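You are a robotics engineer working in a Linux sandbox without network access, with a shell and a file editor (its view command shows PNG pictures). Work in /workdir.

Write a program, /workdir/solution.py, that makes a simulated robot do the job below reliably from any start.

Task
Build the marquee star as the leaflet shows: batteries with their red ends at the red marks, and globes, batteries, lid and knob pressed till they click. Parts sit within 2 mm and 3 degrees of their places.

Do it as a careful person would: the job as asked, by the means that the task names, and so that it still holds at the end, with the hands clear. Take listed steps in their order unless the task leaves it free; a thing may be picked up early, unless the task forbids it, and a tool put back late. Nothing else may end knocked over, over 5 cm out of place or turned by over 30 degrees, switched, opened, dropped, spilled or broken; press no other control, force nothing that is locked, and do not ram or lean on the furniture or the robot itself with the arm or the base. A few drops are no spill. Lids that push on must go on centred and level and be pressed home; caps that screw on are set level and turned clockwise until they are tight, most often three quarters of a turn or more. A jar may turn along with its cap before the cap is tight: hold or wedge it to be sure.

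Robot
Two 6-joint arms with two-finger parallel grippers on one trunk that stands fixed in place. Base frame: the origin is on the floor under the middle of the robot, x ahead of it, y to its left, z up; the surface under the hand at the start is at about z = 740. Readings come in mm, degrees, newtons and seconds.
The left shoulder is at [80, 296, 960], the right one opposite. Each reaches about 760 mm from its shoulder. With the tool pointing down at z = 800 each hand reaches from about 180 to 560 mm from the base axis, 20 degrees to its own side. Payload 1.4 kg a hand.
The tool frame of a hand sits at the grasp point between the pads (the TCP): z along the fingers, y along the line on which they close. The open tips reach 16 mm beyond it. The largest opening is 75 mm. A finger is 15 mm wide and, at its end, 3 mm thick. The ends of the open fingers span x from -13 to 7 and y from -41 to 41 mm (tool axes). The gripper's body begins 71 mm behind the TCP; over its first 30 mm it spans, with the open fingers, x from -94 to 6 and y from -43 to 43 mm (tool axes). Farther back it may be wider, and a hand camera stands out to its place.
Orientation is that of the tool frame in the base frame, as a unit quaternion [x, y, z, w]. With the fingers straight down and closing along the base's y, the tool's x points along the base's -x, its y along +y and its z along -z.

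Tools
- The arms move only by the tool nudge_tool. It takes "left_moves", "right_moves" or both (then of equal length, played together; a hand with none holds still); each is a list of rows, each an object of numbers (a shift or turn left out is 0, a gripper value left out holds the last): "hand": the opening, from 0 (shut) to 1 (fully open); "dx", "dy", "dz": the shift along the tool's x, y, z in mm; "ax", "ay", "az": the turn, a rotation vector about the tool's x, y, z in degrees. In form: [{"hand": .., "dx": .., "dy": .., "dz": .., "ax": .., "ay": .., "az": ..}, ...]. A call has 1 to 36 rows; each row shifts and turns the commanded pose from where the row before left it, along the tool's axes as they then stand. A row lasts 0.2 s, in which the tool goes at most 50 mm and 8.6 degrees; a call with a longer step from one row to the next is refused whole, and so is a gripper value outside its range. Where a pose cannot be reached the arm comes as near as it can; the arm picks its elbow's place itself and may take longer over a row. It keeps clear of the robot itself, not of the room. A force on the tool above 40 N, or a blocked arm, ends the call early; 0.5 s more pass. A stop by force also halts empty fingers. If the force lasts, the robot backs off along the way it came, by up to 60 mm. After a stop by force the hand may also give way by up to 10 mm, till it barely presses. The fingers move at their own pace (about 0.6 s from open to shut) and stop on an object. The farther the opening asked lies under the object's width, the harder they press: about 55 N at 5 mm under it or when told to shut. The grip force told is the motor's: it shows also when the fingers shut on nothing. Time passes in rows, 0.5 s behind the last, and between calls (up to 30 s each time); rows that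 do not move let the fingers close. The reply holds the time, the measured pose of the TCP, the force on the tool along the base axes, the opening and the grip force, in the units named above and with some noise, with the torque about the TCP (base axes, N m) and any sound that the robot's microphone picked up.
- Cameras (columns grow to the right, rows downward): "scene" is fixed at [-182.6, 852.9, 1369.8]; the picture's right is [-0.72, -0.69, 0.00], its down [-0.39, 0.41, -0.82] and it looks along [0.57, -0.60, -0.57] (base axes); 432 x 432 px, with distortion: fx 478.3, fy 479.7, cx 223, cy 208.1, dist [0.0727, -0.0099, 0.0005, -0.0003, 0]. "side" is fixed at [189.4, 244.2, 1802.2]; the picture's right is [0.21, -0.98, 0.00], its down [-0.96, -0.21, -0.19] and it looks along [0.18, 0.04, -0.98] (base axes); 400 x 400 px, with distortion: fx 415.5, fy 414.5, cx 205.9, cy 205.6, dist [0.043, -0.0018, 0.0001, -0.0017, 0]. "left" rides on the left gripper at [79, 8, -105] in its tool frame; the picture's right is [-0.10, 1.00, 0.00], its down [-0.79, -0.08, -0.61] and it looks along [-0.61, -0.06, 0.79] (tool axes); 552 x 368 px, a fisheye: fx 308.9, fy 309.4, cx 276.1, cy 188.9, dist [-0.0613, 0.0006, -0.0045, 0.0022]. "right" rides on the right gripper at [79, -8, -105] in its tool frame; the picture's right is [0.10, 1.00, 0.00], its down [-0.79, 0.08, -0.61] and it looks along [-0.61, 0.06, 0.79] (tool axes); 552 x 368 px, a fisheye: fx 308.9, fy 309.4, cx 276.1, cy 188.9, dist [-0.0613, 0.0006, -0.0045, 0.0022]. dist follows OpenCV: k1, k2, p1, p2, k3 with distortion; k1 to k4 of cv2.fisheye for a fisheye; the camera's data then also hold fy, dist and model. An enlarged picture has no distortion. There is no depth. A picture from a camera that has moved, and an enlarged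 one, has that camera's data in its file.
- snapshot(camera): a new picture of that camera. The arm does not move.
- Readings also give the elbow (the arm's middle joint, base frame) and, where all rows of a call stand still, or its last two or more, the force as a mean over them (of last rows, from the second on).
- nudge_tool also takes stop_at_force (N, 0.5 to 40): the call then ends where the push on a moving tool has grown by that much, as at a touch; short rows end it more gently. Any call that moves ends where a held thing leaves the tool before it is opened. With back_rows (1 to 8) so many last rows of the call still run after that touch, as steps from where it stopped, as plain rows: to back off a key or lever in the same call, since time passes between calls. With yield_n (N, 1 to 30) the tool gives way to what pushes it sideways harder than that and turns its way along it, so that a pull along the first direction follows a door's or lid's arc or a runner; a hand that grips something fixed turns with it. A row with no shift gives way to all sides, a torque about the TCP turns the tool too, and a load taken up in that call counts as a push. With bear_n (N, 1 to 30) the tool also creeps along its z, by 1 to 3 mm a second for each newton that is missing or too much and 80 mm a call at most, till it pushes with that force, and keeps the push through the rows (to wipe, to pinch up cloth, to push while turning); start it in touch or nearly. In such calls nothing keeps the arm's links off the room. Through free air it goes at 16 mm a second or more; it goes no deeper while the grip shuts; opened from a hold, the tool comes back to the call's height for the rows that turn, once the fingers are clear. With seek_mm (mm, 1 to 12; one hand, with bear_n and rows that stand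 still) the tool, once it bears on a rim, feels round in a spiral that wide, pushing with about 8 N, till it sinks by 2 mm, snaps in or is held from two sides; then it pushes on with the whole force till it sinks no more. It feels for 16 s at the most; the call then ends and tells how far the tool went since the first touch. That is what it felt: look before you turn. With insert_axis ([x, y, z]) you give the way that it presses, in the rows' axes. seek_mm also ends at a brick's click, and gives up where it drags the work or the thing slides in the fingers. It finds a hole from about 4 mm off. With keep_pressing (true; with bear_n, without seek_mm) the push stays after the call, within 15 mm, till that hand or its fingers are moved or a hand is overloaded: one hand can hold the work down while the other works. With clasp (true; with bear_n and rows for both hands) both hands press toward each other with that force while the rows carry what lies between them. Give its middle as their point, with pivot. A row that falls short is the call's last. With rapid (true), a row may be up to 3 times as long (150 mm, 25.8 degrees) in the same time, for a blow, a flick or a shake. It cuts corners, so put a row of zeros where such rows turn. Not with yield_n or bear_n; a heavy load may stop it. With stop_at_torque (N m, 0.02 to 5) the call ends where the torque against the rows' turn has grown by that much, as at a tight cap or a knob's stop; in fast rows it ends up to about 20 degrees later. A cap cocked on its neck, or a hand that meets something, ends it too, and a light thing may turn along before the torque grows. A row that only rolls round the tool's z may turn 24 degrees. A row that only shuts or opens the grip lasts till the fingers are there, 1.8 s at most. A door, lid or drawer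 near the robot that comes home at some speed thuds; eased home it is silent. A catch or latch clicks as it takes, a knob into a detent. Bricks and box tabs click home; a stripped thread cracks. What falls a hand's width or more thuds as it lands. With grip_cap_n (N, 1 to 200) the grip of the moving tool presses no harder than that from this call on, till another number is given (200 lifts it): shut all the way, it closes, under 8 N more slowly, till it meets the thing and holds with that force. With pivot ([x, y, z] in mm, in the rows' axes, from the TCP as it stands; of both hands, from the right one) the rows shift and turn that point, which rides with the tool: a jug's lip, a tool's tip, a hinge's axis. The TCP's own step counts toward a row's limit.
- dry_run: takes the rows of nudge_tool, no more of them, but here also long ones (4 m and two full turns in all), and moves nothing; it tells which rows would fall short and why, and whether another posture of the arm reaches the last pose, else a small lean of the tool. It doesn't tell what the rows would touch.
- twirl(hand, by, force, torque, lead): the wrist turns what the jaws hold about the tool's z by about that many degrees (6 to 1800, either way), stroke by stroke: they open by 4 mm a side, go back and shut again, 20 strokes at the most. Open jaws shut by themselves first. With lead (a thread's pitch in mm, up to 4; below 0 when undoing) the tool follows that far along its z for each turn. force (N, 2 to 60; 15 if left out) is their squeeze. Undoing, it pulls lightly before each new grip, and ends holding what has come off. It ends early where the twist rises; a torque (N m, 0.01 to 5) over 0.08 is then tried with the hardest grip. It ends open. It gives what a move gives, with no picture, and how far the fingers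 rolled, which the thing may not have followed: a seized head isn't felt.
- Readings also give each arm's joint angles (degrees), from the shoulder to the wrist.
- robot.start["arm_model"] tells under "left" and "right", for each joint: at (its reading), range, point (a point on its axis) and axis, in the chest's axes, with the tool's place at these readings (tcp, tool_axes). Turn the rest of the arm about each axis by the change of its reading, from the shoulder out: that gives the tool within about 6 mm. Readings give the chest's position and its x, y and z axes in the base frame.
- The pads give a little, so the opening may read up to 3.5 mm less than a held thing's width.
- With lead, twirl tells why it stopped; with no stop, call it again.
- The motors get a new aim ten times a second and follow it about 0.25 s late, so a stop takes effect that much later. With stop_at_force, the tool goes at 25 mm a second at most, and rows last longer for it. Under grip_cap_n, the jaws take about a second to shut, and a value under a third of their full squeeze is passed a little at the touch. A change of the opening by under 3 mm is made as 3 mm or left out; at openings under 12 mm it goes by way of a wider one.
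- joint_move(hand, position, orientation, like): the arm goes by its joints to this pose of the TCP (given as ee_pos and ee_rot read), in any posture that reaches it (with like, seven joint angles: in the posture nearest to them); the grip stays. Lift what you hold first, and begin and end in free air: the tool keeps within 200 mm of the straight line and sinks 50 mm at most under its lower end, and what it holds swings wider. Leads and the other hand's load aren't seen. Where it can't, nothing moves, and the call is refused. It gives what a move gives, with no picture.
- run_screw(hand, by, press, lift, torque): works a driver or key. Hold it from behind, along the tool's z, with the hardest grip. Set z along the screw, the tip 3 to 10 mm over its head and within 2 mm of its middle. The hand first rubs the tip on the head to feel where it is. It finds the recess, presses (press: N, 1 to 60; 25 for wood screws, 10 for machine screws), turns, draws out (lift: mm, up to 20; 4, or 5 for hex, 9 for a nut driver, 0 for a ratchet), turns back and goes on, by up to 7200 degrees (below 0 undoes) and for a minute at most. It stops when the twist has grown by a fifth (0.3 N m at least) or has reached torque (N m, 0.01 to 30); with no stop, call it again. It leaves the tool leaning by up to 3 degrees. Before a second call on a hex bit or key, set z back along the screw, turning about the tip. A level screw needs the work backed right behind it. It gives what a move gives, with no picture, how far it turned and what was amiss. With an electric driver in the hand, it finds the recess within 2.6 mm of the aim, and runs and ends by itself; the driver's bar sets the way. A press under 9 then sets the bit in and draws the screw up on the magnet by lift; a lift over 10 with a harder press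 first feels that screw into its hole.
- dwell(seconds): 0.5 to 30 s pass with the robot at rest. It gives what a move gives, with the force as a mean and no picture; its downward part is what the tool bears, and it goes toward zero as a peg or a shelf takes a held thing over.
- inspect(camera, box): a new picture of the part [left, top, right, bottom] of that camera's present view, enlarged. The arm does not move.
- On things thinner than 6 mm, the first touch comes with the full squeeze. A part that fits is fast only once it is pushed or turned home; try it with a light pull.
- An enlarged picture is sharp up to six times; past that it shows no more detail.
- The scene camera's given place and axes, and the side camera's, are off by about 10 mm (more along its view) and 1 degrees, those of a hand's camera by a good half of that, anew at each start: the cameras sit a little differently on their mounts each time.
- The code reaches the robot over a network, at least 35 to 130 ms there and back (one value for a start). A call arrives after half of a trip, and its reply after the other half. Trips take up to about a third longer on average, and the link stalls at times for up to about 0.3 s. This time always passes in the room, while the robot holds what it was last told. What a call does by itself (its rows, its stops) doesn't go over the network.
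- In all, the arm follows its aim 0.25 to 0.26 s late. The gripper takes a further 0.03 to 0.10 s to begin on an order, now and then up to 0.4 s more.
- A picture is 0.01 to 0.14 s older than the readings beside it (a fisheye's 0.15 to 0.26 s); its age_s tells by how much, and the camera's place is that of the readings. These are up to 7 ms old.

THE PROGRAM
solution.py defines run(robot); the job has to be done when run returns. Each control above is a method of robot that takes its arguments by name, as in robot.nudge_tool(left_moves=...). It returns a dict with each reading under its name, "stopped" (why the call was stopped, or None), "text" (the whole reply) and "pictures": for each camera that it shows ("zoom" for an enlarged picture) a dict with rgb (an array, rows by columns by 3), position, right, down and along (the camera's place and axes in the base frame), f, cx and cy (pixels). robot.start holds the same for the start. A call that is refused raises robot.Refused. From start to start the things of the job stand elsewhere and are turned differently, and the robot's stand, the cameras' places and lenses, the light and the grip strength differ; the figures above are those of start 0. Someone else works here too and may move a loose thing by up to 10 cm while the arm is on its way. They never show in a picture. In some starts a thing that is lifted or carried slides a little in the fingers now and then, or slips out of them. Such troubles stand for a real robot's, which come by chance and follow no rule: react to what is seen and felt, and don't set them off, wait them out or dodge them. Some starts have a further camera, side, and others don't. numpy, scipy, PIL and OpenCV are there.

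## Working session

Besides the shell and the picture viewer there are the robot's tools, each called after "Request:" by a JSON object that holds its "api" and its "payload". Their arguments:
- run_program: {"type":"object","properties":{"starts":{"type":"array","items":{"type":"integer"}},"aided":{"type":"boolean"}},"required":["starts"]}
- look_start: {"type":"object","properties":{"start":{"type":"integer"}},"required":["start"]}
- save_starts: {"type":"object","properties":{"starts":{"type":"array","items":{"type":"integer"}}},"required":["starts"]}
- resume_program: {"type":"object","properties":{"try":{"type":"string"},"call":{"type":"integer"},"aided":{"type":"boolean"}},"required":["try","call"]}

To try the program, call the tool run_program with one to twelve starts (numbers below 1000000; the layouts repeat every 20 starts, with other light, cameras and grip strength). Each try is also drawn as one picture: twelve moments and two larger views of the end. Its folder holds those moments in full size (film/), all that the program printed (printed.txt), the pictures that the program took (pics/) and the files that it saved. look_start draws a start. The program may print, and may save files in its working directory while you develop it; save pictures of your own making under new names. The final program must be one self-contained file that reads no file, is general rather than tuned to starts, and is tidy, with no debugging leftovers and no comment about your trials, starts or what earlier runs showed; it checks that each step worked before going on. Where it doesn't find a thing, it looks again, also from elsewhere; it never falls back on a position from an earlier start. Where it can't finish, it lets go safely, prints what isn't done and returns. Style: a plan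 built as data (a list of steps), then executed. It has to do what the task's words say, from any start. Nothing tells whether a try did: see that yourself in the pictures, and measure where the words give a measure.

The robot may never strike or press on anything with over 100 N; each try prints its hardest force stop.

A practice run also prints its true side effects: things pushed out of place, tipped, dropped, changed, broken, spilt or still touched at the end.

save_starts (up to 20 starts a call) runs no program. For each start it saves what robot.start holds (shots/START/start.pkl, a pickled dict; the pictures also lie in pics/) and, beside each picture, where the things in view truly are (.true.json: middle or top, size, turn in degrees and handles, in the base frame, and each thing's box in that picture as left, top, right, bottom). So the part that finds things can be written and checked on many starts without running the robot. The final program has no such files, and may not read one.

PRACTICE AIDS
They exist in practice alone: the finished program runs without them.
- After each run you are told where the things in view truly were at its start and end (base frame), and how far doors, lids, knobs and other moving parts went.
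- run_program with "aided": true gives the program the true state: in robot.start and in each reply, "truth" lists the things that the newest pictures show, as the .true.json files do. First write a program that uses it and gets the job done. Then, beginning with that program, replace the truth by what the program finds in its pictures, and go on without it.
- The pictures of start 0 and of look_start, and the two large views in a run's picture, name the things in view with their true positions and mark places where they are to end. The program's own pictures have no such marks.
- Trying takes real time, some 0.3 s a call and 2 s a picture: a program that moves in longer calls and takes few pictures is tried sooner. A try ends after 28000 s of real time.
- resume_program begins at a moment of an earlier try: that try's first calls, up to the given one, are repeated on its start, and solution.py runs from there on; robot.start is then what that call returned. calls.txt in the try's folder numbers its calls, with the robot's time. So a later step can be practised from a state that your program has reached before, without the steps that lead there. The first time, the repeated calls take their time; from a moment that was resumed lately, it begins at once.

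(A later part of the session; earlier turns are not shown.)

Request:
{"api": "run_program", "payload": {"starts": [0,3,5,16]}}

```text
start 0: the program ran to its end; ended at 176 s after 84 calls; force stops 0; side effects: none; picture: runs/012_start0/film.png
truly, at the start (base frame, mm): star backboard middle [445.0, 291.0, 751.0], turned -96.0 degrees; glitter liner middle [444.0, 577.0, 775.0], turned -83.0 degrees; star rim middle [445.0, 577.0, 759.0], turned -83.0 degrees; white globe middle [502.0, 121.0, 758.0], turned 145.0 degrees; pink globe middle [514.0, 41.0, 758.0], turned -167.0 degrees; white globe middle [557.0, -65.0, 758.0], turned -52.0 degrees; white globe middle [472.0, 50.0, 761.0], turned -89.0 degrees; pink globe middle [454.0, -2.0, 758.0], turned 62.0 degrees; battery middle [333.0, 72.0, 760.0], turned -89.0 degrees; battery middle [377.0, 73.0, 760.0], turned -89.0 degrees; battery middle [421.0, 74.0, 760.0], turned -89.0 degrees; battery lid middle [356.0, -42.0, 755.0], turned -89.0 degrees; dimmer knob middle [408.0, -34.0, 754.0], turned -69.0 degrees; globe tray middle [433.0, 14.0, 749.0], turned -89.0 degrees; star tray middle [439.0, 577.0, 753.0], turned -83.0 degrees; marquee leaflet middle [713.0, 282.0, 873.0], turned -92.0 degrees
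truly, at the end (base frame, mm): star backboard middle [445.0, 291.0, 751.0], turned -96.0 degrees; glitter liner middle [444.0, 577.0, 775.0], turned -83.0 degrees; star rim middle [445.0, 577.0, 759.0], turned -83.0 degrees; white globe middle [502.0, 121.0, 758.0], turned 145.0 degrees; pink globe middle [514.0, 41.0, 758.0], turned -167.0 degrees; white globe middle [557.0, -65.0, 758.0], turned -52.0 degrees; white globe middle [472.0, 50.0, 761.0], turned -89.0 degrees; pink globe middle [454.0, -2.0, 758.0], turned 62.0 degrees; battery middle [333.0, 72.0, 760.0], turned -89.0 degrees; battery middle [377.0, 73.0, 760.0], turned -89.0 degrees; battery middle [421.0, 74.0, 760.0], turned -89.0 degrees; battery lid middle [356.0, -42.0, 755.0], turned -89.0 degrees; dimmer knob middle [408.0, -34.0, 754.0], turned -69.0 degrees; star tray middle [439.0, 577.0, 753.0], turned -83.0 degrees

start 3: the program ran to its end; ended at 185 s after 83 calls; force stops 0; side effects: none; picture: runs/012_start3/film.png
truly, at the start (base frame, mm): star backboard middle [468.0, 95.0, 751.0], turned -90.0 degrees; glitter liner middle [477.0, 374.0, 781.0], turned -77.0 degrees; star rim middle [489.0, 380.0, 759.0], turned -124.0 degrees; white globe middle [608.0, -108.0, 758.0], turned 151.0 degrees; pink globe middle [589.0, -163.0, 758.0], turned 88.0 degrees; white globe middle [565.0, -358.0, 753.0], turned -13.0 degrees; white globe middle [553.0, -105.0, 758.0], turned 138.0 degrees; pink globe middle [528.0, -205.0, 758.0], turned -132.0 degrees; battery middle [396.0, -135.0, 760.0], turned -90.0 degrees; battery middle [440.0, -135.0, 760.0], turned -90.0 degrees; battery middle [484.0, -135.0, 760.0], turned -90.0 degrees; battery lid middle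 [404.0, -233.0, 755.0], turned 14.0 degrees; dimmer knob middle [472.0, -222.0, 754.0], turned 98.0 degrees; globe tray middle [495.0, -195.0, 749.0], turned -90.0 degrees; star tray middle [474.0, 374.0, 753.0], turned -82.0 degrees; marquee leaflet middle [757.0, 88.0, 873.0], turned -89.0 degrees
truly, at the end (base frame, mm): star backboard middle [468.0, 95.0, 751.0], turned -90.0 degrees; glitter liner middle [477.0, 374.0, 781.0], turned -77.0 degrees; star rim middle [489.0, 380.0, 759.0], turned -124.0 degrees; white globe middle [608.0, -108.0, 758.0], turned 151.0 degrees; pink globe middle [589.0, -163.0, 758.0], turned 88.0 degrees; white globe middle [565.0, -358.0, 753.0], turned -13.0 degrees; white globe middle [553.0, -105.0, 758.0], turned 138.0 degrees; pink globe middle [528.0, -205.0, 758.0], turned -132.0 degrees; battery middle [396.0, -135.0, 760.0], turned -90.0 degrees; battery middle [440.0, -135.0, 760.0], turned -90.0 degrees; battery middle [484.0, -135.0, 760.0], turned -90.0 degrees; battery lid middle [404.0, -233.0, 755.0], turned 14.0 degrees; dimmer knob middle [472.0, -222.0, 754.0], turned 98.0 degrees; star tray middle [474.0, 374.0, 753.0], turned -82.0 degrees

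start 5: the program ran to its end; ended at 223 s after 93 calls; force stops 0; side effects: none; picture: runs/012_start5/film.png
truly, at the start (base frame, mm): star backboard middle [353.0, 127.0, 751.0], turned -89.0 degrees; glitter liner middle [380.0, 448.0, 775.0], turned -87.0 degrees; star rim middle [381.0, 448.0, 759.0], turned -87.0 degrees; white globe middle [482.0, -61.0, 759.0], turned -147.0 degrees; pink globe middle [561.0, -174.0, 752.0], turned 2.0 degrees; white globe middle [512.0, -393.0, 752.0], turned 83.0 degrees; white globe middle [404.0, -137.0, 758.0], turned -161.0 degrees; pink globe middle [446.0, -203.0, 758.0], turned 99.0 degrees; battery middle [296.0, -85.0, 760.0], turned -90.0 degrees; battery middle [340.0, -85.0, 760.0], turned -90.0 degrees; battery middle [384.0, -85.0, 760.0], turned -90.0 degrees; battery lid middle [317.0, -200.0, 755.0], turned -90.0 degrees; dimmer knob middle [381.0, -243.0, 754.0], turned -116.0 degrees; globe tray middle [395.0, -145.0, 749.0], turned -90.0 degrees; marquee leaflet middle [693.0, 136.0, 873.0], turned -98.0 degrees; star tray middle [376.0, 447.0, 753.0], turned -87.0 degrees
truly, at the end (base frame, mm): star backboard middle [353.0, 127.0, 751.0], turned -89.0 degrees; glitter liner middle [380.0, 448.0, 775.0], turned -87.0 degrees; star rim middle [381.0, 448.0, 759.0], turned -87.0 degrees; white globe middle [482.0, -61.0, 759.0], turned -147.0 degrees; pink globe middle [561.0, -174.0, 752.0], turned 2.0 degrees; white globe middle [512.0, -393.0, 752.0], turned 83.0 degrees; white globe middle [404.0, -137.0, 758.0], turned -161.0 degrees; pink globe middle [446.0, -203.0, 758.0], turned 99.0 degrees; battery middle [296.0, -85.0, 760.0], turned -90.0 degrees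; battery middle [340.0, -85.0, 760.0], turned -90.0 degrees; battery middle [384.0, -85.0, 760.0], turned -90.0 degrees; battery lid middle [317.0, -200.0, 755.0], turned -90.0 degrees; dimmer knob middle [381.0, -243.0, 754.0], turned -116.0 degrees; star tray middle [376.0, 447.0, 753.0], turned -87.0 degrees; folded teal t-shirt middle [580.0, -505.0, 771.0], turned -89.0 degrees

start 16: the program ran to its end; ended at 244 s after 133 calls; force stops 0; side effects: none; picture: runs/012_start16/film.png
truly, at the start (base frame, mm): star backboard middle [296.0, 168.0, 751.0], turned -91.0 degrees; glitter liner middle [333.0, 464.0, 775.0], turned -98.0 degrees; star rim middle [333.0, 464.0, 759.0], turned -98.0 degrees; white globe middle [403.0, -19.0, 758.0], turned 83.0 degrees; pink globe middle [451.0, -126.0, 759.0], turned -118.0 degrees; white globe middle [404.0, -228.0, 758.0], turned 86.0 degrees; white globe middle [374.0, -73.0, 761.0], turned -98.0 degrees; pink globe middle [374.0, -114.0, 758.0], turned 98.0 degrees; battery middle [240.0, -28.0, 760.0], turned -98.0 degrees; battery middle [284.0, -35.0, 760.0], turned -98.0 degrees; battery middle [327.0, -41.0, 760.0], turned -98.0 degrees; battery lid middle [271.0, -144.0, 755.0], turned 57.0 degrees; dimmer knob middle [316.0, -216.0, 754.0], turned 85.0 degrees; globe tray middle [329.0, -102.0, 749.0], turned -98.0 degrees; marquee leaflet middle [637.0, 173.0, 873.0], turned -90.0 degrees; star tray middle [328.0, 465.0, 753.0], turned -98.0 degrees
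truly, at the end (base frame, mm): star backboard middle [296.0, 168.0, 751.0], turned -91.0 degrees; glitter liner middle [333.0, 464.0, 775.0], turned -98.0 degrees; star rim middle [333.0, 464.0, 759.0], turned -98.0 degrees; white globe middle [403.0, -19.0, 758.0], turned 83.0 degrees; pink globe middle [451.0, -126.0, 759.0], turned -118.0 degrees; white globe middle [404.0, -228.0, 758.0], turned 86.0 degrees; white globe middle [374.0, -73.0, 761.0], turned -98.0 degrees; pink globe middle [374.0, -114.0, 758.0], turned 98.0 degrees; battery middle [240.0, -28.0, 760.0], turned -98.0 degrees; battery middle [284.0, -35.0, 760.0], turned -98.0 degrees; battery middle [327.0, -41.0, 760.0], turned -98.0 degrees; battery lid middle [271.0, -144.0, 755.0], turned 57.0 degrees; dimmer knob middle [316.0, -216.0, 754.0], turned 85.0 degrees; star tray middle [328.0, 465.0, 753.0], turned -98.0 degrees; folded teal t-shirt middle [530.0, -455.0, 771.0], turned -89.0 degrees; folded teal t-shirt middle [540.0, -451.0, 750.0], turned -91.0 degrees
```

```bash
cd /workdir; cut -c1-190 runs/012_start5/out.txt; for s in 0 3 16; do grep -E "calibration" runs/012_start$s/out.txt | tail -1;  grep -E "confirm|look|REPLY|Error|Trouble" runs/012_start$s/out.txt | cut -c1-110; done
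```

```text
   2    0.0 confirm backboard True share 0.99 length 1322 at [388.38 116.88 746.64] [f001]
   5    8.3 board from left: share 0.96 length 1355 off [-6.08  0.02  2.7   3.71 -0.64  0.09] [f002]
   5    8.3 calibration [-0.    0.25  0.44  2.77 -0.75  0.36  0.04 -0.66  1.25  0.   -0.11 -0.11] [-0.  0.  0.  0. -0. -0. -0.  0.  0. -0.  0. -0.] rms 0.23
   7   14.6 board from left: share 0.96 length 1287 off [ 0.47 -3.49  3.6   1.14  0.24 -0.15] [f003]
   8   14.6 fingertips share 0.89 length 112 [ 3.17  3.36 -2.52  0.5   0.03 -0.3 ] [f004]
   8   14.6 calibration [ 0.   -0.01  0.45  3.26 -1.31 -1.05 -2.96  1.35  5.42  0.35 -0.11  0.26] [ 0.  0.  0. -0. -0. -0. -0.  0.  0. -0. -0. -0.] rms 0.34
  10   19.5 board from left: share 0.92 length 1176 off [-0.23  2.43  0.7   0.2  -0.12 -0.05] [f005]
  11   19.5 fingertips share 0.86 length 109 [-0.08  0.12  0.05  0.2   0.41  0.19] [f006]
  11   19.5 calibration [ 0.    0.35 -0.03  3.41 -1.38 -0.8  -3.39  1.38  5.41  0.37  0.07  0.25] [ 0.  0.  0.  0. -0.  0.  0.  0.  0. -0. -0. -0.] rms 0.38
  13   27.3 board from left: share 0.98 length 1503 off [-1.    0.04  2.37  0.01  0.29  0.08] [f007]
  13   27.3 calibration [ 0.    0.16  0.33  3.16 -1.49 -0.96 -3.49  1.23  5.4   0.3   0.12  0.26] [-0. -0. -0. -0. -0.  0.  0.  0. -0. -0. -0. -0.] rms 0.47
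  15   35.9 board from left: share 0.94 length 1240 off [-0.26 -1.92 -0.19 -0.13 -0.11 -0.04] [f008]
  15   35.9 calibration [ 0.    0.18  0.32  3.13 -1.53 -0.88 -3.4   1.16  5.37  0.27  0.06  0.28] [ 0. -0. -0.  0. -0. -0. -0.  0.  0. -0.  0. -0.] rms 0.51
  17   44.5 board from left: share 0.97 length 1263 off [ 0.57  0.58  1.01  0.12 -0.28  0.05] [f009]
  17   44.5 calibration [ 0.    0.32  0.18  3.17 -1.55 -0.83 -3.37  1.19  5.38  0.28  0.04  0.3 ] [-0.  0.  0.  0.  0. -0.  0.  0. -0.  0. -0.  0.] rms 0.52
  20   58.6 board from right: share 0.92 length 1434 off [27.94 15.99 -1.46 -3.35 -3.56 -0.63] [f010]
  20   58.6 calibration [-0.85  0.35  0.14  3.18 -1.54 -0.82 -3.37  1.2   5.38  0.29  0.04  0.29] [ 2.02  0.07  0.37 -4.73  0.77  0.55 14.13 -5.99 -3.27 -0.27 -0.08 -0.34] rms 0.74
  22   64.5 board from right: share 0.91 length 1239 off [-22.37  16.58  -1.03   0.05  -0.7    0.26] [f011]
  23   64.5 fingertips share 0.79 length 100 [15.62 13.1  -4.11  1.37 -1.14  0.76] [f012]
  23   64.5 calibration [-3.49  0.35  0.14  3.18 -1.52 -0.85 -3.35  1.21  5.38  0.29  0.03  0.29] [ 3.26 -0.11  0.85 -5.23  0.62 -0.78 -0.66  2.12  5.34 -0.15  0.16  0.09] rms 0.95
  25   73.3 board from right: share 0.87 length 1286 off [ 2.2   2.63 -3.04 -0.94 -0.66  0.04] [f013]
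  26   73.3 fingertips share 0.48 length 88 [ 1.63 -1.62  3.59  0.2  -0.05 -0.04] [f014]
  26   73.3 calibration [-4.37  0.34  0.14  3.18 -1.51 -0.87 -3.34  1.21  5.39  0.29  0.03  0.3 ] [ 3.21  0.25  0.44 -5.65  0.62 -1.65  0.44  4.39  6.24  0.12  0.07 -0.08] rms 1.01
  28   81.6 board from right: share 0.98 length 1384 off [-1.43 -1.52 -0.21 -0.25  0.    0.07] [f015]
  29   81.6 fingertips share 0.88 length 117 [ 0.71  0.64 -3.15 -0.2   0.33  0.5 ] [f016]
  29   81.6 calibration [-4.59  0.34  0.15  3.18 -1.51 -0.89 -3.34  1.21  5.39  0.29  0.02  0.3 ] [ 3.14  0.18 -0.11 -5.07  0.67 -1.4  -0.98  3.11  9.01  0.17  0.45 -0.4 ] rms 1.03
  31   88.3 board from right: share 0.87 length 1161 off [ 3.31 -0.22 -1.03 -0.31 -0.21 -0.12] [f017]
  32   88.3 fingertips share 0.91 length 106 [ 0.27  0.42  0.46  0.88 -1.11  0.4 ] [f018]
  32   88.3 calibration [-4.31  0.33  0.16  3.18 -1.51 -0.9  -3.33  1.21  5.39  0.29  0.02  0.3 ] [ 3.2  -0.13  0.44 -5.35  0.61 -0.96 -1.14  2.99  8.85  0.07  0.47 -0.52] rms 1.02
  34   93.8 board from right: share 0.98 length 1269 off [ 0.76  2.96  1.93  0.12  0.2  -0.1 ] [f019]
  34   93.8 calibration [-4.33  0.32  0.17  3.17 -1.49 -0.94 -3.32  1.21  5.39  0.29  0.01  0.3 ] [ 3.24 -0.06  0.37 -5.34  0.55 -0.89 -1.09  3.17  8.84  0.15  0.45 -0.54] rms 1.06
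  36  104.1 look from left [439.59 300.45 941.38] for ['leaflet']
  38  104.1 confirm leaflet True share 0.93 length 758 at [595.88 183.64 741.02] [f020]
  39  107.3 look from left [418.36 172.72 850.68] for ['tray', 'liner', 'rim', 'battery', 'lid', 'pink globe', 'white globe', 'knob']
  41  107.3 confirm tray True share 0.78 length 962 at [ 408.43 -128.68  732.6 ] [f021]
  42  107.3 confirm liner True share 0.76 length 313 at [343.64 462.76 768.82] [f022]
  43  107.3 confirm rim True share 0.97 length 537 at [344.98 464.32 743.01] [f023]
  44  107.3 confirm battery True share 0.94 length 129 at [391.68 -64.29 759.94] [f024]
  45  107.3 confirm white globe True share 1.00 length 91 at [481.59 -25.32 764.67] [f025]
  46  107.3 confirm knob False share 0.33 length 51 at [ 574.15 -137.7   739.77] [f026]
  48  124.6 look from right [ 339.28 -199.65  852.18] for ['tray', 'battery', 'lid', 'pink globe', 'white globe', 'knob']
  50  124.6 confirm battery True share 0.98 length 127 at [300.33 -74.72 756.07] [f027]
  51  124.6 confirm lid True share 1.00 length 187 at [ 327.65 -188.03  742.07] [f028]
  52  124.6 confirm pink globe False share 0.66 length 32 at [240.33 126.04 757.32] [f029]
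  53  124.6 confirm pink globe False share 0.19 length 48 at [254.65 128.95 754.11] [f030]
  54  124.6 confirm pink globe False share 0.34 length 59 at [ 444.28 -185.82  761.97] [f031]
  55  124.6 confirm white globe False share 0.31 length 77 at [229.7   70.52 753.03] [f032]
  56  124.6 confirm white globe True share 0.97 length 91 at [ 405.61 -121.78  760.46] [f033]
  57  124.6 confirm white globe True share 0.92 length 87 at [ 520.98 -361.91  755.14] [f034]
  58  124.6 confirm knob True share 1.00 length 37 at [ 393.86 -227.02  741.41] [f035]
  60  144.9 look from left [414.82 426.55 940.4 ] for ['tray', 'battery', 'pink globe']
  62  144.9 confirm battery False share 0.51 length 73 at [428.78 483.83 751.3 ] [f036]
  63  154.6 look from left [403.81   9.26 853.17] for ['tray', 'battery', 'pink globe']
  65  154.6 confirm battery True share 0.97 length 135 at [352.31 -68.65 760.16] [f037]
  66  154.6 confirm pink globe True share 0.90 length 90 at [ 576.46 -143.19  754.82] [f038]
  68  169.4 look from right [ 437.04 -298.39  853.32] for ['tray', 'pink globe']
  71  177.0 look from left [401.78 590.8  852.56] for ['tray', 'pink globe']
  73  182.1 look from left [417.92 171.24 935.49] for ['tray', 'pink globe']
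  75  182.1 confirm tray False share 0.54 length 969 at [354.01 466.73 736.28] [f039]
  77  191.8 look from right [ 483.46 -450.01  850.29] for ['tray', 'pink globe']
  79  196.6 look from right [348.88 -52.82 936.99] for ['tray', 'pink globe']
  82  207.3 look from left [238.72 449.17 942.11] for ['tray', 'pink globe']
  85  215.8 look from right [ 507.11 -299.5   854.58] for ['shirt']
  87  215.8 confirm shirt False share 0.45 length 375 at [ 599.73 -504.88  733.  ] [f040]
  88  218.5 look from right [ 483.13 -143.76  854.9 ] for ['shirt']
  90  218.5 confirm shirt False share 0.48 length 314 at [ 620.52 -454.43  740.13] [f041]
  91  218.5 confirm shirt False share 0.40 length 381 at [ 600.54 -438.28  738.94] [f042]
backboard [375.83 145.   740.  ] yaw -85 axis [0. 0. 1.]
leaflet [595.88 183.64 740.  ] yaw -95 axis [ 0. -0.  1.]
tray [ 408.43 -128.68  740.  ] yaw 94 axis [0. 0. 1.]
liner [343.64 462.76 768.82] yaw 63 axis [0.03 0.01 1.  ]
rim [344.98 464.32 743.01] yaw 61 axis [ 0.01 -0.    1.  ]
battery [391.68 -64.29 759.94] yaw -86 axis [-0.   -0.02  1.  ]
white globe [481.59 -25.32 764.67] yaw -54 axis [-0.58  0.81 -0.08]
battery [300.33 -74.72 756.07] yaw -87 axis [-0.02  0.01  1.  ]
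lid [ 327.65 -188.03  742.07] yaw 93 axis [0.02 0.01 1.  ]
white globe [ 405.61 -121.78  760.46] yaw 114 axis [-0.41  0.91  0.05]
white globe [ 520.98 -361.91  755.14] yaw 175 axis [-0.99  0.09  0.05]
knob [ 393.86 -227.02  741.41] yaw 1 axis [-0.01  0.01  1.  ]
battery [352.31 -68.65 760.16] yaw -87 axis [-0.   -0.02  1.  ]
pink globe [ 576.46 -143.19  754.82] yaw -86 axis [ 0.07 -1.    0.06]
holders [ 408.43 -128.68  740.  ] yaw -86 axis [0. 0. 1.]
real 349.65446615219116 cpu 56.967945963
  34   82.7 calibration [-1.32 -0.3   0.01 -0.34 -1.77  1.81 -3.06 -2.71 -0.61  0.14  0.62 -0.03] [ 0.36  0.13  0.36 -1.17  1.82 -0.65  5.03  0.51  8.12  0.22  0.6  -0.13] rms 0.94
   2    0.0 confirm backboard True share 0.88 length 1275 at [475.21 285.02 740.16] [f001]
  36   92.6 look from left [440.52 301.65 943.14] for ['leaflet']
  38   98.0 look from left [440.2  301.15 938.76] for ['leaflet']
  40   98.0 confirm leaflet True share 0.99 length 502 at [620.92 287.54 743.38] [f020]
  41  101.7 look from left [440.53 298.45 940.29] for ['tray', 'liner', 'rim', 'battery', 'lid', 'pink globe',
  43  101.7 confirm tray True share 0.77 length 1178 at [427.02  -0.12 721.41] [f021]
  44  101.7 confirm liner True share 0.84 length 686 at [433.3  578.05 769.94] [f022]
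  45  101.7 confirm rim True share 0.92 length 766 at [434.25 579.72 743.88] [f023]
  46  101.7 confirm battery True share 0.98 length 123 at [383.33  74.29 758.2 ] [f024]
  47  101.7 confirm battery True share 0.96 length 125 at [427.56  75.89 758.23] [f025]
  48  101.7 confirm lid False share 0.63 length 129 at [538.96 -70.79 745.14] [f026]
  49  101.7 confirm lid False share 0.45 length 216 at [403.46 122.46 748.04] [f027]
  50  101.7 confirm lid False share 0.60 length 189 at [532.96 115.47 746.06] [f028]
  51  101.7 confirm pink globe True share 1.00 length 89 at [459.99  11.29 767.14] [f029]
  52  101.7 confirm pink globe True share 0.99 length 88 at [513.57  57.12 767.47] [f030]
  53  101.7 confirm white globe True share 1.00 length 85 at [473.94  63.01 772.59] [f031]
  54  101.7 confirm white globe True share 0.86 length 89 at [502.78 133.88 767.2 ] [f032]
  55  101.7 confirm white globe False share 0.64 length 77 at [564.51 -65.28 756.74] [f033]
  56  101.7 confirm white globe False share 0.27 length 57 at [547.62 284.55 754.24] [f034]
  57  101.7 confirm knob True share 0.91 length 46 at [416.13 -32.12 744.99] [f035]
  58  118.6 look from left [406.21  13.49 853.4 ] for ['tray', 'battery', 'lid', 'white globe']
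  60  118.6 confirm battery True share 1.00 length 129 at [336.99  67.84 763.02] [f036]
  61  118.6 confirm lid True share 0.97 length 225 at [361.73 -45.99 750.83] [f037]
  62  118.6 confirm white globe False share 0.67 length 89 at [555.19 -67.42 768.49] [f038]
  63  118.6 confirm white globe True share 1.00 length 59 at [472.33  45.51 773.67] [f039]
  64  131.0 look from left [419.4  430.94 844.97] for ['tray']
  66  131.0 confirm tray False share 0.78 length 683 at [438.68 581.22 740.66] [f040]
  67  131.0 confirm tray False share 0.52 length 825 at [490.77 591.43 734.82] [f041]
  68  139.1 look from left [479.16 146.32 855.22] for ['tray']
  70  143.3 look from left [411.28 585.5  852.59] for ['tray']
  73  151.4 look from right [ 439.22 -300.59  854.9 ] for ['tray']
  75  158.1 look from right [405.3   -8.5  852.38] for ['tray']
  78  167.9 look from left [482.53 455.28 939.54] for ['tray']
  80  167.9 confirm tray True share 0.74 length 1042 at [457.02 581.48 744.57] [f042]
  81  171.8 look from left [488.04 145.37 855.23] for ['shirt']
  33   82.7 calibration [-0.02  0.3   0.27  3.76  0.85  0.27 -5.17  2.08 -3.75 -0.1   0.56 -0.32] [-1.44  0.05  0.36  4.94 -1.54 -0.17 -2.61 -0.09  7.23  0.21  0.28 -0.38] rms 0.88
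   2    0.0 confirm backboard True share 0.94 length 1464 at [499.88  72.04 745.15] [f001]
  35   94.6 look from left [481.16 146.32 942.93] for ['leaflet']
  37   94.6 confirm leaflet True share 0.94 length 1076 at [648.07  91.48 743.  ] [f019]
  38   98.0 look from left [409.7   10.6  943.73] for ['tray', 'liner', 'rim', 'battery', 'lid', 'pink globe',
  40   98.0 confirm tray True share 0.87 length 1409 at [ 477.39 -196.92  734.53] [f020]
  41   98.0 confirm tray True share 0.80 length 1282 at [460.53 373.65 733.45] [f021]
  42   98.0 confirm liner True share 0.83 length 567 at [454.84 367.92 771.11] [f022]
  43   98.0 confirm rim False share 0.98 length 276 at [468.2  384.26 742.83] [f023]
  44   98.0 confirm battery True share 0.92 length 133 at [ 379.69 -135.87  760.22] [f024]
  45   98.0 confirm battery True share 0.94 length 134 at [ 423.48 -135.94  760.59] [f025]
  46   98.0 confirm battery True share 0.91 length 136 at [ 468.2  -137.04  759.2 ] [f026]
  47   98.0 confirm lid True share 0.94 length 254 at [ 385.73 -230.17  749.9 ] [f027]
  48   98.0 confirm pink globe True share 1.00 length 87 at [ 565.7  -158.93  768.01] [f028]
  49   98.0 confirm pink globe True share 0.96 length 85 at [ 501.24 -196.48  768.52] [f029]
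  50   98.0 confirm white globe True share 0.97 length 92 at [ 529.95 -100.08  768.8 ] [f030]
  51   98.0 confirm knob True share 0.83 length 39 at [ 457.4  -227.07  742.06] [f031]
  52  112.8 look from left [441.74 298.15 856.15] for ['rim', 'white globe']
  54  112.8 confirm white globe False share 0.50 length 86 at [830.91 336.6  756.87] [f032]
  55  112.8 confirm white globe False share 0.53 length 47 at [328.52  63.13 748.67] [f033]
  57  123.2 look from right [ 441.04 -299.82  851.89] for ['rim', 'white globe']
  59  123.2 confirm white globe True share 0.99 length 90 at [ 581.07 -118.42  765.87] [f034]
  60  123.2 confirm white globe True share 0.96 length 61 at [ 565.22 -172.55  764.39] [f035]
  61  132.6 look from right [404.12 -11.16 847.81] for ['rim']
  63  132.6 confirm rim False share 0.80 length 230 at [465.15 383.9  743.19] [f036]
  65  142.0 look from left [350.26 548.1  852.54] for ['rim']
  67  142.0 confirm rim False share 0.90 length 257 at [459.91 386.59 743.18] [f037]
  69  148.8 look from right [ 414.6  -432.08  943.21] for ['rim']
  72  158.6 look from left [481.61 145.6  852.08] for ['rim']
  75  168.7 look from right [ 484.95 -150.22  850.93] for ['rim']
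  78  176.6 look from left [513.14 304.75 854.93] for ['rim']
  80  180.9 look from left [234.8  153.36 850.09] for ['rim']
  37   91.8 calibration [-1.8  -0.14  0.91  4.83 -0.53  4.1  -2.14 -3.16 -1.83 -0.01  0.37  0.07] [ 2.01 -0.25  0.74  1.33  3.13 -1.68  0.69 -5.07 -6.6  -0.08 -0.09 -0.23] rms 1.08
   2    0.0 confirm backboard True share 0.97 length 1076 at [344.68 143.88 741.06] [f001]
  39  102.6 look from left [417.19 171.83 941.15] for ['leaflet']
  41  102.6 confirm leaflet True share 1.00 length 626 at [524.78 183.78 743.47] [f022]
  42  106.2 look from left [296.32 110.   854.38] for ['tray', 'liner', 'rim', 'battery', 'lid', 'pink globe',
  44  106.2 confirm tray False share 0.65 length 914 at [308.65 475.11 728.5 ] [f023]
  45  106.2 confirm battery True share 0.94 length 137 at [269.32 -34.62 758.05] [f024]
  46  106.2 confirm battery True share 0.96 length 137 at [225.6  -29.58 758.42] [f025]
  47  106.2 confirm battery True share 0.93 length 139 at [312.96 -39.09 758.47] [f026]
  48  106.2 confirm lid True share 1.00 length 238 at [ 259.93 -144.22  743.96] [f027]
  49  106.2 confirm pink globe True share 0.87 length 91 at [ 362.47 -105.72  760.55] [f028]
  50  106.2 confirm pink globe True share 0.92 length 88 at [ 433.96 -115.62  759.4 ] [f029]
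  51  106.2 confirm white globe False share 0.67 length 76 at [369.92 -82.99 748.03] [f030]
  52  106.2 confirm white globe False share 0.35 length 79 at [ 397.66 -224.64  755.84] [f031]
  53  106.2 confirm white globe False share 0.24 length 79 at [ 564.8  -370.94  752.44] [f032]
  54  106.2 confirm knob True share 0.92 length 75 at [ 308.2  -216.    743.37] [f033]
  56  126.6 look from right [ 419.03 -169.16  856.53] for ['tray', 'liner', 'rim', 'white globe']
  58  126.6 confirm tray False share 0.84 length 561 at [ 315.54 -102.61  736.12] [f034]
  59  126.6 confirm white globe True share 0.98 length 80 at [357.42 -74.33 770.49] [f035]
  60  126.6 confirm white globe False share 0.63 length 92 at [388.46 -12.37 751.35] [f036]
  61  126.6 confirm white globe True share 0.96 length 92 at [ 392.88 -222.09  766.43] [f037]
  63  138.1 look from left [344.63 403.28 850.95] for ['tray', 'liner', 'rim', 'white globe']
  65  138.1 confirm tray False share 0.50 length 606 at [368.39 459.92 741.5 ] [f038]
  66  138.1 confirm tray False share 0.38 length 914 at [258.2  472.24 737.03] [f039]
  67  138.1 confirm tray False share 0.40 length 843 at [194.   478.97 736.11] [f040]
  68  138.1 confirm liner True share 0.88 length 706 at [291.46 468.07 774.02] [f041]
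  69  138.1 confirm rim False share 0.64 length 788 at [291.57 469.53 747.11] [f042]
  70  138.1 confirm white globe False share 0.27 length 79 at [409.72 813.05 755.15] [f043]
  71  138.1 confirm white globe False share 0.21 length 78 at [323.58 249.58 758.68] [f044]
  73  147.8 look from right [ 274.13 -377.38  850.57] for ['tray', 'rim', 'white globe']
  75  147.8 confirm tray False share 0.58 length 671 at [305.09 -94.87 742.5 ] [f045]
  76  147.8 confirm white globe False share 0.50 length 64 at [316.38  90.49 754.19] [f046]
  77  147.8 confirm white globe False share 0.50 length 57 at [317.04  91.05 753.29] [f047]
  78  147.8 confirm white globe True share 0.94 length 69 at [379.4  -22.23 756.84] [f048]
  80  160.8 look from left [359.59 300.15 853.51] for ['tray', 'rim']
  82  160.8 confirm tray False share 0.79 length 535 at [300.11 465.84 737.58] [f049]
  84  173.3 look from right [403.34 -13.14 852.43] for ['tray', 'rim']
  86  173.3 confirm tray False share 0.72 length 849 at [323.27 -99.75 743.95] [f050]
  88  184.1 look from left [347.12 544.96 852.28] for ['tray', 'rim']
  90  184.1 confirm tray True share 0.78 length 927 at [301.5  470.01 739.54] [f051]
  91  184.1 confirm rim True share 0.92 length 599 at [292.4  469.88 746.3 ] [f052]
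  93  192.0 look from right [ 441.96 -301.1   853.41] for ['tray']
  96  199.5 look from left [285.61 690.38 852.22] for ['tray']
  98  204.5 look from left [482.95 144.08 854.4 ] for ['tray']
 101  214.6 look from right [ 288.28 -107.14  851.25] for ['shirt']
 103  214.6 confirm shirt False share 0.43 length 493 at [ 507.5  -408.27  737.15] [f053]
 104  216.9 look from right [ 288.43 -107.19  851.25] for ['shirt']
 106  216.9 confirm shirt False share 0.43 length 488 at [ 507.63 -408.94  737.25] [f054]
 107  219.3 look from right [ 288.51 -107.19  851.18] for ['shirt']
 109  219.3 confirm shirt False share 0.47 length 492 at [ 507.29 -406.83  737.84] [f055]
 110  221.7 look from right [ 288.57 -107.07  850.95] for ['shirt']
 112  221.7 confirm shirt False share 0.47 length 491 at [ 507.96 -407.96  737.07] [f056]
 113  224.5 look from right [352.8  -56.79 850.94] for ['shirt']
 115  224.5 confirm shirt False share 0.27 length 429 at [ 510.82 -465.1   740.61] [f057]
 116  227.2 look from right [ 418.68 -170.75  850.59] for ['shirt']
 118  227.2 confirm shirt False share 0.48 length 390 at [ 529.81 -428.04  739.08] [f058]
 119  227.2 confirm shirt False share 0.52 length 428 at [ 509.05 -399.09  745.37] [f059]
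 120  230.0 look from right [ 341.53 -196.34  846.26] for ['shirt']
 122  232.7 look from right [352.73 -54.67 853.03] for ['shirt']
 124  232.7 confirm shirt False share 0.21 length 426 at [ 486.79 -450.39  739.97] [f060]
 125  235.7 look from right [ 417.92 -169.92  853.19] for ['shirt']
 127  235.7 confirm shirt False share 0.50 length 390 at [ 529.9  -425.2   741.17] [f061]
 128  238.7 look from right [348.57 -55.69 851.51] for ['shirt']
 130  238.7 confirm shirt False share 0.29 length 439 at [ 512.19 -470.17  738.7 ] [f062]
 131  238.7 confirm shirt False share 0.18 length 452 at [ 488.03 -450.43  739.82] [f063]
```

```bash
cd /workdir && ls && ls dev runs && wc -l dev/*.py && cat build.py dev/harness.py dev/x1.py
```

```text
build.py
cal1.pkl
cal2.pkl
dev
mont.py
off.py
off_old.py
pics
runs
shots
solution.py
start0
survey.py
t.py
tplan.py
v
dev:
base.py
e1.py
e2.py
e3.py
e4.py
e5.py
e6.py
harness.py
m1_geom.py
m2_solids.py
m3_vision.py
m4_models.py
m5_kin.py
m6_world.py
m7_arm.py
m8_look.py
shapes0.py
shapes1.py
x1.py
x2.py

runs:
002_start0
003_start0
004_start0
005_start0
006_start11
006_start19
006_start3
007_start0
007_start3
008_start0
008_start3
009_start0
009_start3
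009_start5
010_start5
011_start5
012_start0
012_start16
012_start3
012_start5
   86 dev/base.py
   14 dev/e1.py
   24 dev/e2.py
   28 dev/e3.py
   27 dev/e4.py
   42 dev/e5.py
   31 dev/e6.py
   35 dev/harness.py
   98 dev/m1_geom.py
   73 dev/m2_solids.py
  252 dev/m3_vision.py
  123 dev/m4_models.py
   53 dev/m5_kin.py
  214 dev/m6_world.py
  167 dev/m7_arm.py
  273 dev/m8_look.py
   36 dev/shapes0.py
   24 dev/shapes1.py
   12 dev/x1.py
   28 dev/x2.py
 1640 total
import sys,glob
s=''.join(open(f).read() for f in sorted(glob.glob('dev/m[0-9]*.py')))
if len(sys.argv)>1: s+=open('dev/harness.py').read()+open(f'dev/{sys.argv[1]}.py').read()
open('solution.py','w').write(s); compile(s,'solution.py','exec'); print(len(s.splitlines()),'lines')


# ---- dev harness
import builtins, pickle, time, traceback
np.set_printoptions(precision=2, suppress=True, linewidth=220)
_out=open('out.txt','w'); _n=[0]; _log=[]; _t=[0.0]; _t0=time.time()
def print(*a): builtins.print(*a,file=_out,flush=True)
def note(text, fit=None):
    tag=''
    if fit is not None and fit.length:
        view,camera=fit.shot; _n[0]+=1; tag=f' [f{_n[0]:03d}]'
        im=(255*(view.image/255.)**0.7).astype(np.uint8)[:,:,::-1].copy()
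        for u,ok in zip(view.project(apply(inv(camera)@fit.place,fit.outline.points)),fit.good): cv2.circle(im,tuple(np.int32((u+.5)*8-4)),7,(0,255,0) if ok else (0,0,255),-1,cv2.LINE_AA,3)
        cv2.putText(im,text[:60],(3,im.shape[0]-6),cv2.FONT_HERSHEY_SIMPLEX,0.5,(0,255,255),1,cv2.LINE_AA)
        cv2.imwrite(f'f{_n[0]:03d}.jpg',im,[cv2.IMWRITE_JPEG_QUALITY,85])
        _log.append(('fit',dict(n=_n[0],text=text,camera=camera,place=fit.place,call=_calls[0]),None))
    print(f'{_calls[0]:4d} {_t[0]:6.1f} {text}{tag}')
_calls=[0]
class _Spy:
    def __init__(s,r): s._r=r; s.start=r.start; s.Refused=r.Refused
    def __getattr__(s,name):
        def f(**kw):
            r=getattr(s._r,name)(**kw); _calls[0]+=1; _t[0]=r.get('time_s',_t[0])
            _log.append((name,kw,{k:(v if k!='pictures' else {a:{c:d for c,d in b.items() if c!='rgb'} for a,b in v.items()}) for k,v in r.items()}))
            odd=[l for l in r['text'].split('\n') if not l.startswith(('time_s','left_','right_','chest','left j','right j')) and 'of its own' not in l]
            if odd and name=='nudge_tool': note('REPLY '+' / '.join(odd))
            return r
        return f
def dump(bench,name='state.pkl'):
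    pickle.dump(dict(things=[(t.kind.name,t.place,t.seat) for t in bench.things],arms=[(a.bias,a.mount,a.told_mount,a.aim) for a in bench.arms],calls=_calls[0]),open(name,'wb'))
def run(robot):
    try: main(_Spy(robot))
    except BaseException: print(traceback.format_exc()); builtins.print(traceback.format_exc()[-600:])
    print('real',time.time()-_t0,'cpu',time.process_time())
    pickle.dump(_log,open('log.pkl','wb'))
def main(robot):
    b=Bench(robot)
    try: b.survey()
    finally:
        dump(b)
        for t in b.things: print(t.kind.name,t.position,'yaw %.0f'%heading(t.place[:3,0]),'axis',t.place[:3,2])
    # the leaflet's last panel
    L=b.found(LEAFLET)
    if L:
        b.use(None)
        S=robot.start['pictures']['scene']; v=View(S); u=v.project(apply(inv(camera_of(S))@L[0].place,[[150,35,70]]))[0]
        u=np.clip(u,40,392); robot.inspect(camera='scene',box=[int(x) for x in (*(u-40),*(u+40))])
```

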